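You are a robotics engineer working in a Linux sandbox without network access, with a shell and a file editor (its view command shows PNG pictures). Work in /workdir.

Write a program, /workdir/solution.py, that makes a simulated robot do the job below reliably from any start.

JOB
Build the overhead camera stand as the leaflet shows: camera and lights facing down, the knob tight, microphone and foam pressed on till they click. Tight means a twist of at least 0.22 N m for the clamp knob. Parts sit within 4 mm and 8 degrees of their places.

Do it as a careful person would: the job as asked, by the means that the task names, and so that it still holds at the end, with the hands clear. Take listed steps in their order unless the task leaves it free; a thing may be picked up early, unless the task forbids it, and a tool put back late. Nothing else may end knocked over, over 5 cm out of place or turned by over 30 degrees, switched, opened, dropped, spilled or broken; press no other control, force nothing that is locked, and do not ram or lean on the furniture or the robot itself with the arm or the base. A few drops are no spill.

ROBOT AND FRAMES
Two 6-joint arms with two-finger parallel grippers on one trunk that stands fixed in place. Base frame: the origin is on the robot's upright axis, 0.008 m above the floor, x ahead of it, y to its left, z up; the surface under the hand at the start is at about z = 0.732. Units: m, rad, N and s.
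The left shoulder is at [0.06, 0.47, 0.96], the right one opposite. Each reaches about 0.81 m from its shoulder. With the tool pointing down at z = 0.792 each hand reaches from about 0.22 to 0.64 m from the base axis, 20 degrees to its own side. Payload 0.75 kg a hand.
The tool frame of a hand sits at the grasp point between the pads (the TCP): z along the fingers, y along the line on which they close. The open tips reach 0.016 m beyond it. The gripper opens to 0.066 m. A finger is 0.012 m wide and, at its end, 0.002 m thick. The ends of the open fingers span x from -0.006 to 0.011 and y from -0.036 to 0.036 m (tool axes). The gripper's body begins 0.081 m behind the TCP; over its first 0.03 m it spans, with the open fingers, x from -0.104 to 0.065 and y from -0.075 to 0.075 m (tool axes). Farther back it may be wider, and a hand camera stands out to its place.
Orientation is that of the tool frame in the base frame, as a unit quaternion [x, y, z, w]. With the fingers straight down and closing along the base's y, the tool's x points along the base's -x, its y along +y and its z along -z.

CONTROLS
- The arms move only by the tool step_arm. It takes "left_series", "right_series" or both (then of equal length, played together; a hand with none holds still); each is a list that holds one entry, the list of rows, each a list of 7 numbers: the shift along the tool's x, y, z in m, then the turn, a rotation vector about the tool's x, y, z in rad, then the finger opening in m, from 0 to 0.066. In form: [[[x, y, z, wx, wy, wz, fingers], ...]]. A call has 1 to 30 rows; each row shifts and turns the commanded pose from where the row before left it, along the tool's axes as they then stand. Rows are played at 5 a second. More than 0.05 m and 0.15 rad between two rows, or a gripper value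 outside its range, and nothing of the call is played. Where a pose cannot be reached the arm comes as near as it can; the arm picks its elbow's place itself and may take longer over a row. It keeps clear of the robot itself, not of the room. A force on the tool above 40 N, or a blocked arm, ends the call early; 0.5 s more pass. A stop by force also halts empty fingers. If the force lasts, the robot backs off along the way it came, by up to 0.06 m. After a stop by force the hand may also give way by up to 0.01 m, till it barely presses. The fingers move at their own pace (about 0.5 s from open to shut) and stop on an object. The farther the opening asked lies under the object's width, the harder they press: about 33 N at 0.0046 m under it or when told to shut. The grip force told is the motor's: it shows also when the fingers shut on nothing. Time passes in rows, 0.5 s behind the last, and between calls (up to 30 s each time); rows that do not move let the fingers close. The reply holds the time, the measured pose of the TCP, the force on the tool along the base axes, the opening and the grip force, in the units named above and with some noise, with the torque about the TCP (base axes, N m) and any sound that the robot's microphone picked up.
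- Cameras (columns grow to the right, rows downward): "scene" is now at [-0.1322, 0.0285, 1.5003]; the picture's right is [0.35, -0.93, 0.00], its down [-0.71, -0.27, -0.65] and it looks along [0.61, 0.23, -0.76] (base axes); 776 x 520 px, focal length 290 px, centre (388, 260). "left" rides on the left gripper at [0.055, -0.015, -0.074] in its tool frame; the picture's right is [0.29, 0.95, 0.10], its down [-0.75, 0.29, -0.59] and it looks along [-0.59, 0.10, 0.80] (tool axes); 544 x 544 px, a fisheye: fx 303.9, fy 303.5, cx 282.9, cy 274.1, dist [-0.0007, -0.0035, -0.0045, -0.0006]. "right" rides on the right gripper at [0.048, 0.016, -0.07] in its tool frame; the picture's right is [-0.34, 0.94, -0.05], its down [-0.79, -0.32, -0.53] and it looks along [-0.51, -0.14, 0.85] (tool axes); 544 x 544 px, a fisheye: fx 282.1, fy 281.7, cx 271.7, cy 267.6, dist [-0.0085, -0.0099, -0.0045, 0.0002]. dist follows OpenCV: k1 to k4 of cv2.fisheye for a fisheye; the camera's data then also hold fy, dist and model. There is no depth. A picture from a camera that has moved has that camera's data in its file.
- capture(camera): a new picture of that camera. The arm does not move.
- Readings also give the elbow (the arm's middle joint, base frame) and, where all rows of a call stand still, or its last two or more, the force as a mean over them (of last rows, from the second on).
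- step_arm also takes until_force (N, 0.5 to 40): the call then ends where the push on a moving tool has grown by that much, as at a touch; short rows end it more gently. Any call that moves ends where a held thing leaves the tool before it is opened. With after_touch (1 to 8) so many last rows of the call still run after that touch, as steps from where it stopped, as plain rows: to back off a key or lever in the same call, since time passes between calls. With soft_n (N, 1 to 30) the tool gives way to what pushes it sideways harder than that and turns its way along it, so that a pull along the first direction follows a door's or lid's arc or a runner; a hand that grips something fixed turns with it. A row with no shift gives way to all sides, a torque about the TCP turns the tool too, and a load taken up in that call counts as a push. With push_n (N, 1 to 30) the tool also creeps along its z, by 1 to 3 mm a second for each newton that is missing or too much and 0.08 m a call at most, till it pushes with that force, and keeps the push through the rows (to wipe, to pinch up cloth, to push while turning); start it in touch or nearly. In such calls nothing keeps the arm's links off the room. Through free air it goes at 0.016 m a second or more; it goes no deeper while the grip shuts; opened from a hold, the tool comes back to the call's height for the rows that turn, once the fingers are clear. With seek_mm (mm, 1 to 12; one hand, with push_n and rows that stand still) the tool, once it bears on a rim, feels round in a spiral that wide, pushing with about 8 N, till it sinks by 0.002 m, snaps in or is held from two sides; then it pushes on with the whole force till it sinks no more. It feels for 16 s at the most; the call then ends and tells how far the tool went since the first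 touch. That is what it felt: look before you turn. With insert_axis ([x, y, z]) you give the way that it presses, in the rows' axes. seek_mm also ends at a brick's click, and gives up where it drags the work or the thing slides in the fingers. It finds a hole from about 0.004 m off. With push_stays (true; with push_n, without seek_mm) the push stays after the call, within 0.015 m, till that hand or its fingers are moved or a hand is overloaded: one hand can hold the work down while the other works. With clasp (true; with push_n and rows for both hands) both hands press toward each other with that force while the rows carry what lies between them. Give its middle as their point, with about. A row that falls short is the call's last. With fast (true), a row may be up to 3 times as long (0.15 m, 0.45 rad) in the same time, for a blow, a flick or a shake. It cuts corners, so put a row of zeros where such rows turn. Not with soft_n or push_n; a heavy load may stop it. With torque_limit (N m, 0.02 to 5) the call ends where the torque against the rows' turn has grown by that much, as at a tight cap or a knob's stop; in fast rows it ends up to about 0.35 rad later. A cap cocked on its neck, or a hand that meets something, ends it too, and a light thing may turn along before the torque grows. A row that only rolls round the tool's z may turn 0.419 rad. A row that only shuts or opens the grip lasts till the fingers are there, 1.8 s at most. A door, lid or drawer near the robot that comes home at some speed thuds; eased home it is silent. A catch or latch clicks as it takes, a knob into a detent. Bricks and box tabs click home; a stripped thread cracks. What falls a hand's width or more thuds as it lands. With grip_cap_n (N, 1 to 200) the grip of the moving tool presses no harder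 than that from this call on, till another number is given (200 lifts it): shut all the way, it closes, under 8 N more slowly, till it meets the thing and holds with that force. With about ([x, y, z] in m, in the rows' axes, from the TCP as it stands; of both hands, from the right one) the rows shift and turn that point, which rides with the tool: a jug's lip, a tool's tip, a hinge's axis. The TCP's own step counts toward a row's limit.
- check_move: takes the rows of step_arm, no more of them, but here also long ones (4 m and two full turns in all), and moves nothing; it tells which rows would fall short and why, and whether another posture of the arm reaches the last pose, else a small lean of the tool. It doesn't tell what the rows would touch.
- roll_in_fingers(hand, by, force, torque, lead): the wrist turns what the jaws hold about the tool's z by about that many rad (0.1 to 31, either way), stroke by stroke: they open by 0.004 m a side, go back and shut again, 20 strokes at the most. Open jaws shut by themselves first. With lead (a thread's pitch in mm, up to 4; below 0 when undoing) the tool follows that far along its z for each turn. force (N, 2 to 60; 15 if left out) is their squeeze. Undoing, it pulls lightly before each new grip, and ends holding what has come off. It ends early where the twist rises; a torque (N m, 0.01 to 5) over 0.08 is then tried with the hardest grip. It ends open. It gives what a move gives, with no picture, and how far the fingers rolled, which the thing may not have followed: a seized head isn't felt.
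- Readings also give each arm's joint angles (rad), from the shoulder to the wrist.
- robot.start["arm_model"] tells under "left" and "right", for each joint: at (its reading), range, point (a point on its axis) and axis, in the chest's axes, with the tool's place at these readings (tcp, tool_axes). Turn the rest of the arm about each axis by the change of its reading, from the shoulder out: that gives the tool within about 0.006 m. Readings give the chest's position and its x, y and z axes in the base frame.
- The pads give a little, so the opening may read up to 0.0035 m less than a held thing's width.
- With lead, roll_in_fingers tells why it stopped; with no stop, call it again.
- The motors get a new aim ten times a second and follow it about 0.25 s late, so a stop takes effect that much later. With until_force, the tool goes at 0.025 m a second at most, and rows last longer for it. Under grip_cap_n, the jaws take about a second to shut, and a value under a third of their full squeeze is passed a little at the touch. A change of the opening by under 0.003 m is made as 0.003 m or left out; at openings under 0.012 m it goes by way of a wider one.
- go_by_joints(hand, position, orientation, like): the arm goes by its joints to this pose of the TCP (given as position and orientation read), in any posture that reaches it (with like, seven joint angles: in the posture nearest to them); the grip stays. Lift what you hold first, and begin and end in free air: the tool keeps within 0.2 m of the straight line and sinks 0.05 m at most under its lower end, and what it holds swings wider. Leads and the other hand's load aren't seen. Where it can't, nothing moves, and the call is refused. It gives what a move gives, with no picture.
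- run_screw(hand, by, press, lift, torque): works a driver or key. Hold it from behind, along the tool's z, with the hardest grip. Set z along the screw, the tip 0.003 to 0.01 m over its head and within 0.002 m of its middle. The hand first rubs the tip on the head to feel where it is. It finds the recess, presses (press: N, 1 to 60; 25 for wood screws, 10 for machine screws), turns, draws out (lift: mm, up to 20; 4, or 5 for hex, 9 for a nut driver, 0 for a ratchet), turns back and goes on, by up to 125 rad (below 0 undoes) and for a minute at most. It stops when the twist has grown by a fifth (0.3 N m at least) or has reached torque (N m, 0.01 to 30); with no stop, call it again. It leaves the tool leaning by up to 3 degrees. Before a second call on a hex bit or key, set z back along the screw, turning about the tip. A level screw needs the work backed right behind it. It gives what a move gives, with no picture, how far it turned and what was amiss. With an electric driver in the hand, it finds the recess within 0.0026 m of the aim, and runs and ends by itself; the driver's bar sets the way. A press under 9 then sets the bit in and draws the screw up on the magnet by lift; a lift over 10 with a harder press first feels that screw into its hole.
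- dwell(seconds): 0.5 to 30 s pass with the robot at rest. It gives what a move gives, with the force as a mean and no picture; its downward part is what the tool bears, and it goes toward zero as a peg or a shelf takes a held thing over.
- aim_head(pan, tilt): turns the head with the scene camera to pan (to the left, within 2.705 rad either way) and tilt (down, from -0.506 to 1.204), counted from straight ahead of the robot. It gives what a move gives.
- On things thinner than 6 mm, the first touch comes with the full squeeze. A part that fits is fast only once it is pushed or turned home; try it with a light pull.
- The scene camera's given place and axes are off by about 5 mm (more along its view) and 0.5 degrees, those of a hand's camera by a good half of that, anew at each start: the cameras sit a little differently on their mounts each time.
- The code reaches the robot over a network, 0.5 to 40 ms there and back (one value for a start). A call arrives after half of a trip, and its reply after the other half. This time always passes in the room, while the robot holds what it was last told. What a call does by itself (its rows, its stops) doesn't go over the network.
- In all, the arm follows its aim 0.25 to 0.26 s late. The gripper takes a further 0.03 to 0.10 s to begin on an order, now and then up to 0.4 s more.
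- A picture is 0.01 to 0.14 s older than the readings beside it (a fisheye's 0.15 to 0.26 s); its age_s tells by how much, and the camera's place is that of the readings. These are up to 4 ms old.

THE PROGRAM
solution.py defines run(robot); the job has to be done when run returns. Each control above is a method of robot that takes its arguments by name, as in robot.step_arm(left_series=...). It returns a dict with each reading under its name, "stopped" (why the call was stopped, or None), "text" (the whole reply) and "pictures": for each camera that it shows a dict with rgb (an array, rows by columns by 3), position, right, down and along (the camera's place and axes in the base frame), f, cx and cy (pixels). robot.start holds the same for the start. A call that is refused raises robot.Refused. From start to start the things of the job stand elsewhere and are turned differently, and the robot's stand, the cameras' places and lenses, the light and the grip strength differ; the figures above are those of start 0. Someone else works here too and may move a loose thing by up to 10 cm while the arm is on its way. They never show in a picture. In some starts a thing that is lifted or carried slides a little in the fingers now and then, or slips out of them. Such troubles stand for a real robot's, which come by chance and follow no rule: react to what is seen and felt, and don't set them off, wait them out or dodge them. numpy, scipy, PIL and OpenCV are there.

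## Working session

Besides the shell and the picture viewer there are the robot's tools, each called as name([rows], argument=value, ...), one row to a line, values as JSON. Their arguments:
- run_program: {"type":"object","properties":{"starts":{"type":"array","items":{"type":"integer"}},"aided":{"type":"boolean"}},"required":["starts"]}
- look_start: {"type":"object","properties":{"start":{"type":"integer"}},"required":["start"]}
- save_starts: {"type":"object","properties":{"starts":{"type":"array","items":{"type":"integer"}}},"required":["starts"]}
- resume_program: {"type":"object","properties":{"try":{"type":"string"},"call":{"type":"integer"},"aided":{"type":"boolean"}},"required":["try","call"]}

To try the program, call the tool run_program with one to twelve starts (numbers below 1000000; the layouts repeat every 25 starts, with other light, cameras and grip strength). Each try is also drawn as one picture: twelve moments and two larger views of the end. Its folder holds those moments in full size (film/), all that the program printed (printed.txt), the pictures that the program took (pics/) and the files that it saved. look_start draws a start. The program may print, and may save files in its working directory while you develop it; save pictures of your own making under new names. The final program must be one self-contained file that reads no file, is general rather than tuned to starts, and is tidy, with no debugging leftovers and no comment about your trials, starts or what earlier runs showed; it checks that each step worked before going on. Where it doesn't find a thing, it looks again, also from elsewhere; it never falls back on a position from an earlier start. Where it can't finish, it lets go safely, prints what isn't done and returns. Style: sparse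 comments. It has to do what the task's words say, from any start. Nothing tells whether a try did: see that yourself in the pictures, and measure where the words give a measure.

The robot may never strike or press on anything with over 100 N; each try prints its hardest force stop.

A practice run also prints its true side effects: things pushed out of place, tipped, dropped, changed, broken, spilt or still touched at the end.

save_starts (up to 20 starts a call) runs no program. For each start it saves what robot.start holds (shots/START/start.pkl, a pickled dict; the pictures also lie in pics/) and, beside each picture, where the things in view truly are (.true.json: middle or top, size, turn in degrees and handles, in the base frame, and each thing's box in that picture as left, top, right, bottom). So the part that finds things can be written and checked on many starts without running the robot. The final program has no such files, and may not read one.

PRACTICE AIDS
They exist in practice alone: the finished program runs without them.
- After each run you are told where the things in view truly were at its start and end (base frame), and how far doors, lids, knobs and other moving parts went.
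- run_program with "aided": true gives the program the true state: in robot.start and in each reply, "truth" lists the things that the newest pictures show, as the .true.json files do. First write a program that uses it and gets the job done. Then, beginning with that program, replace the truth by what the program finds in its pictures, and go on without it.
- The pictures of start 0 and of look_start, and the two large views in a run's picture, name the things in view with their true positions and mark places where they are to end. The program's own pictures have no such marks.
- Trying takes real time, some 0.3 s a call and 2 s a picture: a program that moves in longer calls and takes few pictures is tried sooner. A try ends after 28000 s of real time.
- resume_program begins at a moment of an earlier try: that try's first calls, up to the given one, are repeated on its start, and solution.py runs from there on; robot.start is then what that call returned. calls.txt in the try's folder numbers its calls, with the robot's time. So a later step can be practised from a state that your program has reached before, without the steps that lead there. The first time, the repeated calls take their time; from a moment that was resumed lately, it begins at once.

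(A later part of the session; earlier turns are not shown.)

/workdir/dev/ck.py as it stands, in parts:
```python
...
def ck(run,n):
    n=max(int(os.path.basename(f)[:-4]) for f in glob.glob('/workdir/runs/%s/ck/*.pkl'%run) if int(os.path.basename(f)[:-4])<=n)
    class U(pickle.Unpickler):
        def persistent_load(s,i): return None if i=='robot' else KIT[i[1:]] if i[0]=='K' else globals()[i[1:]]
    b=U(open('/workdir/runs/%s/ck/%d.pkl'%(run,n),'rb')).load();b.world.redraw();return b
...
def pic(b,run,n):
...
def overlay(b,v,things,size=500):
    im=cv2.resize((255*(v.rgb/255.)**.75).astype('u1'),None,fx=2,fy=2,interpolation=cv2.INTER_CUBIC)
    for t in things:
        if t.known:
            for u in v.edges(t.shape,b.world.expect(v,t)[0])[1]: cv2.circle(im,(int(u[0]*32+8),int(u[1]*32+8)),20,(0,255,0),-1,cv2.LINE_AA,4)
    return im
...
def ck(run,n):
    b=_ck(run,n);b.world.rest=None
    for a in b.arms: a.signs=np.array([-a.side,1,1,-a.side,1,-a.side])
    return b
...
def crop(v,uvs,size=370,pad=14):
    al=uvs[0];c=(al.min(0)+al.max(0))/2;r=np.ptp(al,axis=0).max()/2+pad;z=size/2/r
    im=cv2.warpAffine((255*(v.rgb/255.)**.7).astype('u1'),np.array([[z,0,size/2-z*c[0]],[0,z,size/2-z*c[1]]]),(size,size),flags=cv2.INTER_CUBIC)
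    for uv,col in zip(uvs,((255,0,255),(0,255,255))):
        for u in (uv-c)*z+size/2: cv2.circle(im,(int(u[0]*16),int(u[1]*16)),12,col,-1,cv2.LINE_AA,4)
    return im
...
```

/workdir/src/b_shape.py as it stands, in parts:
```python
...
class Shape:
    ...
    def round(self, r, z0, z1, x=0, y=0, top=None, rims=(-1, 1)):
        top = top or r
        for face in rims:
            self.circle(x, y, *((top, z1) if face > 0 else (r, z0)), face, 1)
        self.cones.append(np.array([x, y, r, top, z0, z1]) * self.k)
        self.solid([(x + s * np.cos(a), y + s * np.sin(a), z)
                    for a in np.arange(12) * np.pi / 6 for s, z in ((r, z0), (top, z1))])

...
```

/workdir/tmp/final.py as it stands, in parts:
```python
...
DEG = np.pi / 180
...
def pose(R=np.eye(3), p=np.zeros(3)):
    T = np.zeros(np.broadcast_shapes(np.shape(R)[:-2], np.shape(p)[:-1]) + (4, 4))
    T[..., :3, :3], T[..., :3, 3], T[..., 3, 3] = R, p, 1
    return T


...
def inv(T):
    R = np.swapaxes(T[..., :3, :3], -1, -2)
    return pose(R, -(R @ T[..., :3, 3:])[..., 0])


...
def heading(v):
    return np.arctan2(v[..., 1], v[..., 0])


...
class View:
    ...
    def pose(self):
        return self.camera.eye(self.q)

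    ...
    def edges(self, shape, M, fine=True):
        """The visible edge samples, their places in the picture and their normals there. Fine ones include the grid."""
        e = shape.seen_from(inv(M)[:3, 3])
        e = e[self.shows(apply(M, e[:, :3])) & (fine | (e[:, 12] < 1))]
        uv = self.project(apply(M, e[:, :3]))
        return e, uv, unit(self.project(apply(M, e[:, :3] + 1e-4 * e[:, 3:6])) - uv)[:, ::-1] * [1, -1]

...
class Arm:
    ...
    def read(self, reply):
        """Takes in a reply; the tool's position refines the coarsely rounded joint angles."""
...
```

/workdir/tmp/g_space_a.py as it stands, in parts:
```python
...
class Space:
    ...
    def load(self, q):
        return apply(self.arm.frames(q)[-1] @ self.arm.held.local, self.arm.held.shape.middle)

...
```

```bash
cd /workdir; cat > dev/an81.py <<'E'
exec(open('/workdir/dev/ck.py').read())
ims=[]
for run,n,cs in (('058_start173',1332,(1336,1344,1364)),('058_start174',1091,(1093,)),('058_start190',1219,(1221,)),('058_start196',1228,(1230,))):
    for c in cs:
        b=ck(run,n);v=pic(b,run,c);ims.append(cv2.resize(overlay(b,v,[b.leaflet,b.board]),(660,660),interpolation=cv2.INTER_AREA))
    print(run,b.leaflet.size,b.world.scale,b.leaflet.size*b.world.scale,b.leaflet.pose[:3,3],heading(b.leaflet.pose[:3,0])/DEG,b.world.table_height)
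cv2.imwrite('tmp/a.png',np.vstack([np.hstack(ims[:3]),np.hstack(ims[3:])])[...,::-1])
for r in sorted(glob.glob('/workdir/runs/04[37]*')+glob.glob('/workdir/runs/058*')+glob.glob('/workdir/runs/036*'),key=lambda r:int(r.split('start')[1])%25):
    run=os.path.basename(r);b=ck(run,400);T=inv(b.board.pose)@b.leaflet.pose
    print(int(r.split('start')[1])%25,run,'%.3f %.3f %.3f'%(b.leaflet.size,b.world.scale,b.leaflet.size*b.world.scale),T[:3,3].round(3),round(heading(T[:3,0])/DEG,1))
E
timeout 500 python3 dev/an81.py; python3 -c "
import json,glob
for f in sorted(glob.glob('/workdir/shots/*/pics/*scene*.true.json'))[:25:4]:
    d=json.load(open(f)); d=d if isinstance(d,list) else d.get('things',d)
    print(f,[ {k:v for k,v in x.items() if k!='box'} for x in d if 'leaf' in str(x.get('name'))])
"
```

```text
058_start173 1.000530210788262 0.9861431253221056 0.9866659890459218 [ 0.63 -0.03  0.73] -104.4713548390332 0.7312733342839662
058_start174 1.0298721159388056 0.9686844234856767 0.997621076892156 [ 0.68 -0.11  0.74] -106.02344567791063 0.7431635088164139
058_start190 0.9890215857601078 0.9934258374180109 0.9825195970582242 [ 0.64 -0.01  0.75] -90.40513262340582 0.7506614471561737
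058_start196 1.00670975581695 0.9588245102200234 0.9652579885549064 [0.71 0.05 0.74] -85.33600609005578 0.7383404639379769
0 043_start150 0.994 0.972 0.966 [ 0.06  0.21 -0.01] -3.6
0 058_start175 1.028 0.974 1.001 [ 0.06  0.25 -0.01] -1.4
0 036_start125 1.027 0.969 0.996 [ 0.06  0.25 -0.01] -0.9
1 047_start151 0.982 0.941 0.925 [ 0.13  0.22 -0.01] 5.5
1 058_start176 0.985 0.941 0.926 [ 0.13  0.23 -0.01] 4.6
1 036_start126 0.986 0.942 0.929 [ 0.13  0.23 -0.01] 5.6
2 043_start152 1.034 0.961 0.994 [ 0.07  0.25 -0.01] -1.6
2 058_start177 1.033 0.960 0.992 [ 0.08  0.26 -0.01] -1.3
2 036_start127 1.034 0.959 0.992 [ 0.07  0.25 -0.01] -1.4
3 047_start153 0.994 0.958 0.952 [ 0.04  0.22 -0.01] -0.0
4 047_start154 1.042 0.977 1.018 [-0.    0.24 -0.01] -2.8
4 036_start129 1.035 0.975 1.010 [-0.    0.25 -0.01] -1.8
5 043_start155 1.042 0.920 0.959 [ 0.04  0.2  -0.01] -5.3
5 036_start130 1.041 0.921 0.959 [ 0.04  0.21 -0.01] -5.2
6 043_start156 1.021 0.941 0.960 [-0.08  0.18 -0.01] 2.0
6 058_start181 1.056 0.940 0.993 [-0.08  0.21 -0.01] 2.5
7 047_start157 1.031 0.950 0.979 [ 0.04  0.23 -0.01] -1.9
8 043_start158 0.943 0.987 0.931 [ 0.1   0.22 -0.01] -1.7
8 058_start183 0.943 0.989 0.933 [ 0.1   0.22 -0.01] -3.1
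8 036_start133 0.964 0.989 0.953 [ 0.11  0.21 -0.01] -2.5
9 047_start159 1.083 0.936 1.014 [-0.08  0.26 -0.01] -6.5
10 047_start160 1.011 0.947 0.957 [-0.    0.23 -0.01] -9.9
10 036_start135 1.010 0.947 0.957 [ 0.    0.23 -0.01] -9.8
11 043_start161 1.054 0.991 1.045 [-0.    0.25 -0.01] -1.0
12 047_start162 0.960 0.965 0.927 [ 0.14  0.25 -0.01] -12.9
12 058_start187 0.964 0.965 0.930 [ 0.14  0.25 -0.01] -12.6
12 036_start137 0.964 0.965 0.930 [ 0.14  0.25 -0.01] -12.8
13 047_start163 1.062 0.991 1.053 [ 0.09  0.26 -0.01] 13.7
14 047_start164 0.975 0.973 0.948 [ 0.01  0.27 -0.01] -11.9
15 043_start165 0.990 0.993 0.983 [ 0.11  0.2  -0.01] -2.3
15 058_start190 0.989 0.989 0.978 [ 0.11  0.2  -0.01] -1.9
16 043_start166 0.984 0.957 0.942 [-0.04  0.24 -0.01] 7.7
17 043_start167 1.036 0.953 0.987 [ 0.05  0.24 -0.01] -7.6
18 043_start168 0.951 0.962 0.915 [ 0.09  0.2  -0.01] 0.6
18 047_start193 0.952 0.960 0.914 [ 0.09  0.2  -0.01] -2.7
18 058_start218 0.953 0.961 0.916 [ 0.09  0.2  -0.01] -2.3
18 036_start143 0.952 0.963 0.917 [ 0.09  0.2  -0.01] -2.1
19 047_start169 1.044 0.948 0.989 [ 0.04  0.22 -0.01] -5.8
20 043_start170 1.056 0.986 1.041 [-0.07  0.24 -0.01] 2.2
20 036_start145 1.059 0.986 1.044 [-0.07  0.24 -0.01] 1.6
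21 043_start171 1.006 0.957 0.963 [ 0.03  0.26 -0.01] 0.5
21 058_start196 1.007 0.957 0.963 [ 0.04  0.26 -0.01] 0.2
21 036_start146 1.005 0.955 0.960 [ 0.03  0.26 -0.01] 0.9
22 047_start172 1.051 0.969 1.019 [-0.02  0.27 -0.01] 11.3
22 058_start197 1.051 0.968 1.017 [-0.02  0.27 -0.01] 11.4
23 058_start173 1.001 0.983 0.984 [-0.    0.2  -0.01] -8.3
23 036_start148 1.032 0.986 1.018 [ 0.    0.24 -0.01] -5.1
24 058_start174 1.030 0.966 0.995 [-0.02  0.22 -0.01] -8.7
/workdir/shots/0/pics/000_scene.true.json []
/workdir/shots/12/pics/000_scene.true.json []
/workdir/shots/16/pics/000_scene.true.json []
/workdir/shots/2/pics/000_scene.true.json []
/workdir/shots/23/pics/000_scene.true.json [{'name': 'camera stand leaflet', 'centre': [0.756, -0.056, 0.868], 'size': [0.431, 0.198, 0.273], 'yaw': -101.0, 'tilt': 0, 'foot_top_z': [0.732, 1.004]}]
/workdir/shots/5/pics/000_scene.true.json []
/workdir/shots/9/pics/000_scene.true.json []
```

View /workdir/tmp/a.png

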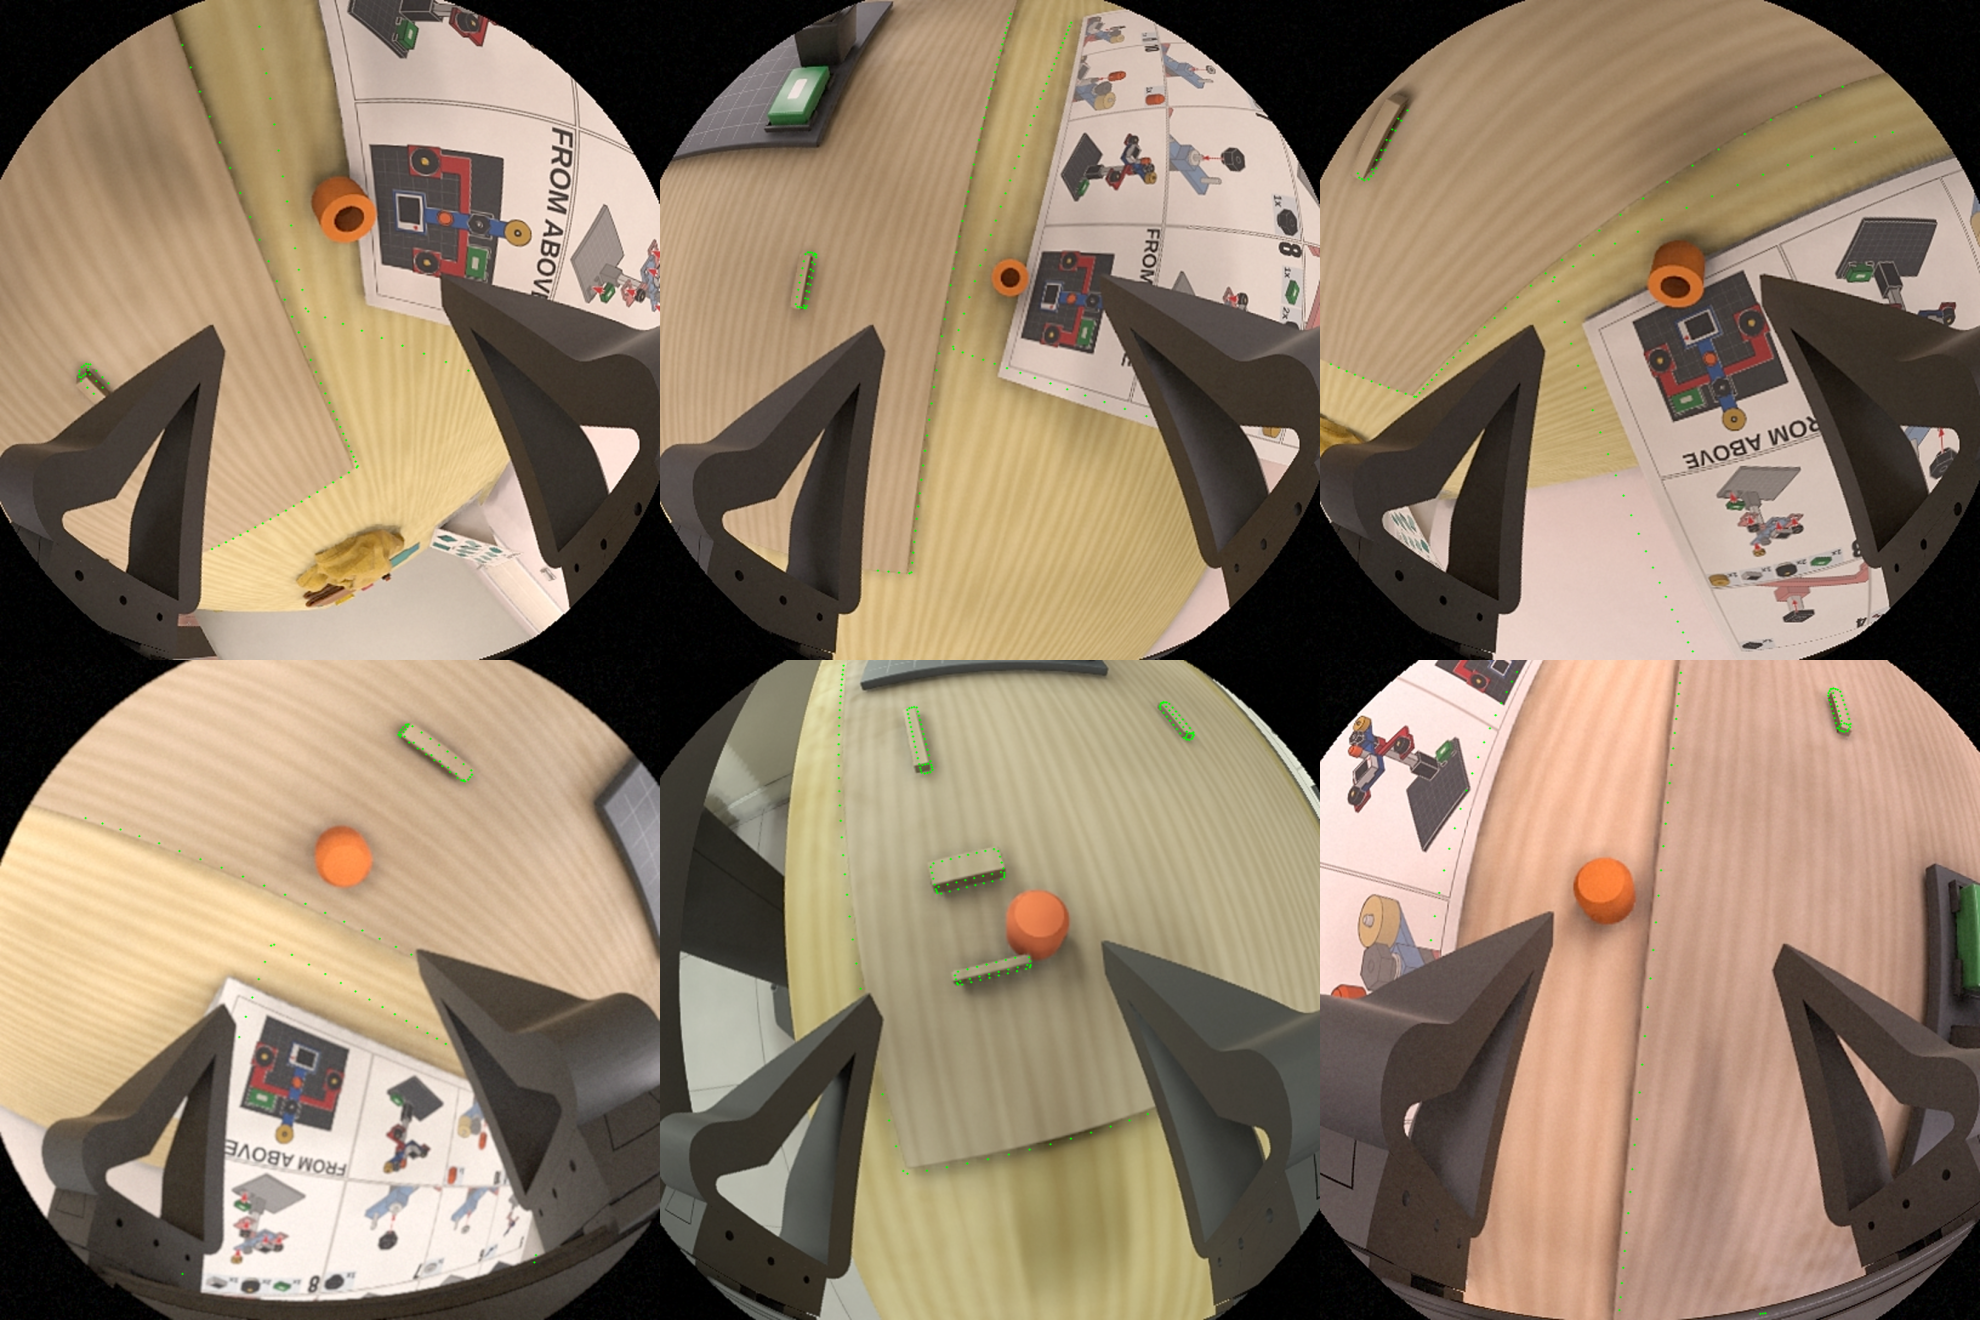

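```bash
cd /workdir; cat src/d_view.py; python3 - <<'E'
import cv2,glob,numpy as np
ims=[cv2.imread(glob.glob('/workdir/runs/%s/dbg/*furnish*'%r)[0]) for r in ('058_start173','058_start174','043_start150','043_start156')]
print([i.shape for i in ims])
cv2.imwrite('/workdir/tmp/a.png',np.vstack([np.hstack(ims[:2]),np.hstack(ims[2:])]))
E
```

```text
# ---------------------------------------------------------------- pictures

def camera_pose(picture):
    axes = np.stack([picture["right"], picture["down"], picture["along"]], 1)
    return pose(Rotation.from_matrix(axes).as_matrix(), picture["position"])


class Match:
    """A shape's pose in a camera's frame, with the share of its edges and colours that were found there."""

    def __init__(self, M, score=0.0, count=0, colours=0.0, information=None):
        self.M, self.score, self.count, self.colours, self.information = M, score, count, colours, information
        self.surprise = 0.0

    @property
    def merit(self):
        """Ranks rival poses: the right one explains many edges and the colours too."""
        return self.score * self.colours ** 0.5 * self.count ** 0.2


class Head:
    name, q = "scene", None

    def __init__(self):
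        self.mount, self.white = None, np.ones(3)

    def eye(self, _):
        return self.mount


class View:
    def __init__(self, picture, camera):
        self.camera, self.q, self.lens = camera, camera.q, picture.get("dist")
        self.focal = np.array([picture["f"], picture.get("fy", picture["f"])])
        self.centre = np.array([picture["cx"], picture["cy"]])
        self.image = cv2.GaussianBlur(picture["rgb"].astype(np.float32), (0, 0), 0.7)
        self.size = np.array(self.image.shape[1::-1])
        self.fingers = [] if self.q is None else placed(finger_shape(camera.width).solids, inv(camera.mount))
        self.blockers, self.grains = self.fingers, {}
        self.glare = np.clip(0.97 * np.percentile(self.image[::2, ::2, 1], 99.8), 205, 240)

    @property
    def pose(self):
        return self.camera.eye(self.q)

    def balance(self, uv):
        """Takes the camera's colour cast from places that are mostly grey."""
        pixels = self.sample(uv[None])[0].clip(1)
        self.camera.white = np.median(pixels / pixels.mean(1, keepdims=True), 0)

    def tints(self):
        """How well each pixel shows each of the colours, from 0 to 1."""
        rgb = self.image / self.camera.white.astype(np.float32)
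        red, green, blue = np.moveaxis(np.log(rgb + 7), 2, 0)
        warm, gold, hue, light = red - green, green - blue, red - blue, np.log(rgb.mean(2) + 1)
        light += 1.2 * hue - np.median(np.r_[4.8, light[(hue > 0.3) & (hue < 0.8) & (light > 4)]])
        grey = ramp(np.minimum(warm, gold), -0.25, -0.12)
        bright = [ramp(warm, 0.75, 1.05), ramp(warm, 0.36, 0.52) * ramp(warm, 1.3, 1.05) * ramp(gold, 0.1, 0.25),
                  ramp(gold, 0.58, 0.8) * ramp(abs(warm - 0.22), 0.4, 0.27),
                  ramp(warm, -0.05, -0.22) * ramp(gold, 0, 0.2), ramp(gold, -0.12, -0.28)]
        neutral = grey * ramp(hue, 0.38, 0.24)
        return np.dstack([grey * ramp(hue, 0.8, 0.55) * ramp(light, 0.2, -0.1), neutral * ramp(light, -0.1, 0.12),
                          *bright, np.maximum(neutral, 0.45 * (1 - np.max(bright, 0)))])

    def project(self, P):
        if self.lens is None:
            return P[..., :2] / np.maximum(P[..., 2:], 1e-3) * self.focal + self.centre
        r = np.hypot(P[..., 0], P[..., 1])
        t = np.arctan2(r, P[..., 2])
        bent = t * np.polyval([*self.lens[::-1], 1], t * t)
        return P[..., :2] * (bent / np.maximum(r, 1e-9))[..., None] * self.focal + self.centre

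    def inside(self, uv):
        within = (uv > 4).all(-1) & (uv < self.size - 5).all(-1)
        return within if self.lens is None else within & (norm((uv - self.centre) / self.focal, axis=-1) < 0.95)

    def sample(self, uv, image=None, mode=cv2.INTER_CUBIC):
        uv = uv.astype(np.float32)
        return cv2.remap(self.image if image is None else image, uv[..., 0], uv[..., 1], mode,
                         borderMode=cv2.BORDER_REPLICATE)

    def shows(self, P):
        return self.inside(self.project(P)) & (P[:, 2] > 0.01) & ~hidden(self.blockers, np.zeros(3), P, 0.7 * MM)

    def edges(self, shape, M, fine=True):
        """The visible edge samples, their places in the picture and their normals there. Fine ones include the grid."""
        e = shape.seen_from(inv(M)[:3, 3])
        e = e[self.shows(apply(M, e[:, :3])) & (fine | (e[:, 12] < 1))]
        uv = self.project(apply(M, e[:, :3]))
        return e, uv, unit(self.project(apply(M, e[:, :3] + 1e-4 * e[:, 3:6])) - uv)[:, ::-1] * [1, -1]

    def crossings(self, e, uv, normal, reach):
        """The three clearest edges across each sample: their offsets in pixels and their weights."""
        offsets = np.arange(-reach - 3, reach + 4)
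        along = normal[:, None, ::-1] * [-1, 1]
        profile = sum(self.sample(uv[:, None] + offsets[:, None] * normal[:, None] + k * along)
                      for k in (-1.5, 0, 1.5)) / 3
        light = np.maximum(profile.mean(2), 0)
        ridge = 1.3 * np.maximum(2 * light[:, 2:-2] - light[:, :-4] - light[:, 4:], 0)
        change = np.where(e[:, 12:13] > 0, ridge, norm(profile[:, 3:-1] - profile[:, 1:-3], axis=2))
        a, b, c = change[:, :-2], change[:, 1:-1], change[:, 2:]
        place = offsets[3:-3] + np.clip((a - c) / np.minimum(2 * (a - 2 * b + c), -1e-6), -0.5, 0.5)
        contrast = (b / (5 + 0.06 * light[:, 3:-3])) ** 2
        weight = ((b > a) & (b >= c)) * contrast / (1 + contrast) * np.sqrt(b / (b.max(1, keepdims=True) + 1e-6))
        best = np.argsort(-weight, 1)[:, :3]
        return np.take_along_axis(place, best, 1), np.take_along_axis(weight, best, 1)

    def slopes(self, M, points, normal):
        P = apply(M, points)
        uv = self.project(P)
        g = np.stack([((self.project(P + 1e-5 * axis) - uv) * normal).sum(1) for axis in M[:3, :3].T], 1) / 1e-5
        return uv, np.c_[g, np.cross(points, g)]

    def fit(self, shape, M, expected, doubt, reaches):
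        """Pulls the shape's edges onto the picture's, against a prior pose with covariance doubt."""
        prior = np.linalg.inv(doubt)
        for reach in reaches:
            e, start, normal = self.edges(shape, M, reach < 5)
            if len(e) < 6:
                return Match(M)
            offsets, weights = self.crossings(e, start, normal, reach)
            for spread in reach * np.array([0.6, 0.45, 0.3, 0.3]):
                uv, J = self.slopes(M, e[:, :3], normal)
                misses = offsets - ((uv - start) * normal).sum(1)[:, None]
                trust = weights * np.exp(-0.5 * (misses / spread) ** 2)
                pick = np.arange(len(e)), trust.argmax(1)
                W = trust[pick] / (1.5 * spread) ** 2 / (1 + (e[:, 13] / MM) ** 2)
                H = J.T @ (J * W[:, None])
                M = M @ step(np.linalg.solve(H + prior, J.T @ (W * misses[pick]) + prior @ gap(M, expected)))
        colours = self.agreement(shape, M)[0]
        score = trust[pick].mean() * min(1, 0.4 + 0.8 * colours)
        H *= 60 / (60 + len(e))
        depth_doubt = np.r_[shape.middle - inv(M)[:3, 3], 0, 0, 0] * 0.3 * MM / shape.radius
        pull = H @ depth_doubt
        return Match(M, score, len(e), colours, H - np.outer(pull, pull) / (1 + pull @ depth_doubt))

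    def spots(self, shape, M):
        """The visible colour spots: their places in the picture, their colours and their weights."""
        s, eye = shape.spots, inv(M)[:3, 3]
        facing = (unit(eye - s[:, :3]) * s[:, 3:6]).sum(1)
        seen = (facing > 0.25) & self.shows(apply(M, s[:, :3])) & ~hidden(shape.solids, eye, s[:, :3] + MM * s[:, 3:6], 0)
        return self.project(apply(M, s[seen, :3])), s[seen, 6].astype(int), facing[seen]

    def agreement(self, shape, M, shifts=np.zeros((1, 2))):
        uv, colours, weights = self.spots(shape, M)
        u, v = np.clip(uv + shifts[:, None] + 0.5, 0, self.size - 1).astype(int).T
        glare = self.image[v, u, 1] > self.glare
        return (weights @ np.maximum(self.tints[v, u, colours[:, None]], 0.6 * glare) + 0.4) / (weights.sum() + 0.5)

    def directions(self, blur):
        """The picture's edges as doubled-angle vectors."""
        if blur not in self.grains:
            image = cv2.GaussianBlur(self.image, (0, 0), 0.6 * blur)
            scale = (24 + 0.32 * image.mean(2, keepdims=True)) / blur ** 0.5
            gx, gy = cv2.Sobel(image, -1, 1, 0) / scale, cv2.Sobel(image, -1, 0, 1) / scale
            xx, yy, xy = (gx * gx).sum(2), (gy * gy).sum(2), (gx * gy).sum(2)
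            grain = np.dstack([xx - yy, 2 * xy]) / (1 + xx + yy)[..., None]
            self.grains[blur] = cv2.GaussianBlur(grain, (0, 0), 1.2 * blur)
        return self.grains[blur]

    def sweep(self, shape, poses):
        """How well the edges of a wooden shape agree with the picture's in each of the poses."""
        M, scores = inv(self.pose) @ poses, []
        e = shape.seen_from(inv(M[len(M) // 2])[:3, 3])
        e = e[norm(apply(M[len(M) // 2], e[:, :3]), axis=1) < 0.45]
        covered = cv2.dilate(cv2.erode(self.tints[..., :-1].max(2), np.ones((5, 5))), np.ones((17, 17)))
        grain = self.directions(2) * (1 - covered.astype(np.float32))[..., None]
        for some in np.array_split(M, 12):
            uv, ahead = (self.project(apply(some, e[:, :3] + k * e[:, 3:6])) for k in (0, MM))
            u, v = np.moveaxis(unit(ahead - uv), 2, 0)
            found = self.sample(uv, grain, cv2.INTER_NEAREST) * self.inside(uv)[..., None] if len(e) else uv
            scores.extend((found[..., 0] * (v * v - u * u) - 2 * found[..., 1] * u * v).sum(1))
        return np.array(scores)

    def slide(self, shape, M, reach, blur=1):
        """Shifts the shape across the picture to where its edges and colours agree best."""
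        e, uv, n = (a[::max(1, len(a) // 150)] for a in self.edges(shape, M, False))
        if len(e) < 6:
            return Match(M)
        marks = 2 * blur * np.arange(-(reach // (2 * blur)), reach // (2 * blur) + 1)
        shifts = np.stack(np.meshgrid(marks, marks), -1).reshape(-1, 2)
        found = self.sample(uv + shifts[:, None], self.directions(blur), cv2.INTER_NEAREST)
        scores = found.reshape(len(shifts), -1) @ np.c_[n[:, 0] ** 2 - n[:, 1] ** 2, 2 * n[:, 0] * n[:, 1]].ravel()
        scores = scores / (len(e) + 8) * (0.3 + 0.7 * self.agreement(shape, M, shifts))
        middle = apply(M, e[:, :3].mean(0))
        J = (self.project(middle + 1e-5 * np.eye(3)) - self.project(middle)).T / 1e-5
        return Match(moved(M, np.linalg.pinv(J) @ shifts[scores.argmax()]), scores.max(), len(e))Traceback (most recent call last):
  File "<stdin>", line 2, in <module>
IndexError: list index out of range
```

View /workdir/tmp/a.png

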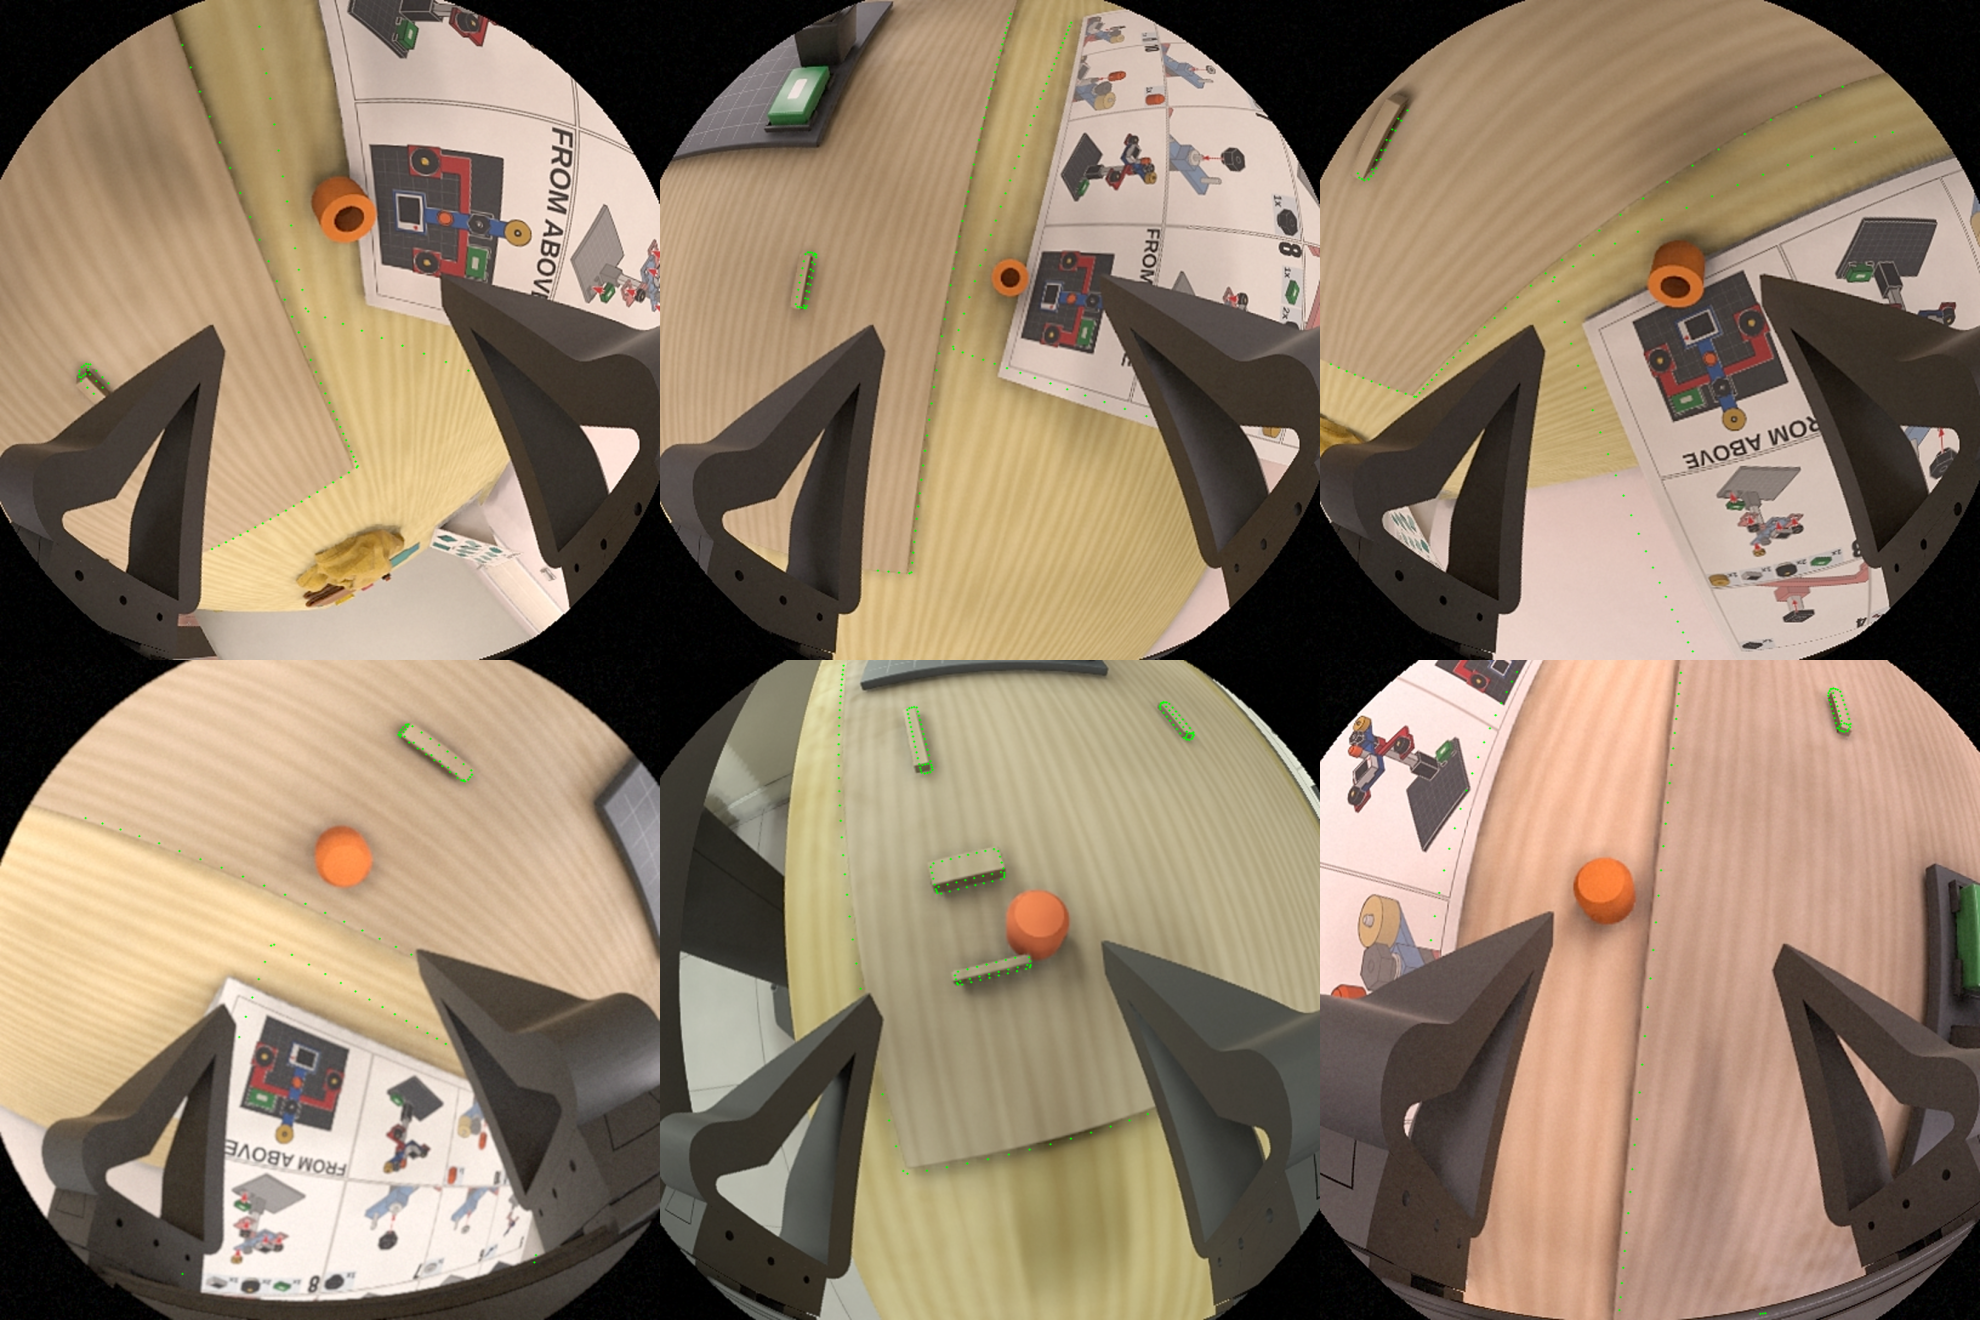

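```bash
cd /workdir; cat > dev/an82.py <<'E'
exec(open('/workdir/dev/ck.py').read())
ims=[]
for run in ('058_start173','058_start174','043_start150','043_start156','058_start196','036_start148'):
    b=ck(run,140);v=pic(b,run,1);v.blockers=[]
    uv=v.edges(b.leaflet.shape,inv(v.pose)@b.leaflet.pose)[1];ims.append(crop(v,[uv],520,20))
cv2.imwrite('tmp/a.png',np.vstack([np.hstack(ims[:3]),np.hstack(ims[3:])])[...,::-1])
import json
for s in range(25):
    for f in glob.glob('/workdir/shots/%d/pics/*.true.json'%s):
        d=json.load(open(f)); d=d if isinstance(d,list) else d.get('things',d)
        x=[x for x in d if 'leaf' in str(x.get('name'))]
        if x: print(s,x[0]['centre'],x[0]['size'],x[0]['yaw']);break
E
timeout 500 python3 dev/an82.py
```

```text
6 [0.836, 0.14, 0.879] [0.422, 0.193, 0.266] -85.0
8 [0.783, 0.026, 0.856] [0.396, 0.182, 0.25] -90.0
15 [0.719, -0.01, 0.881] [0.417, 0.191, 0.263] -90.0
23 [0.756, -0.056, 0.868] [0.431, 0.198, 0.273] -101.0
```

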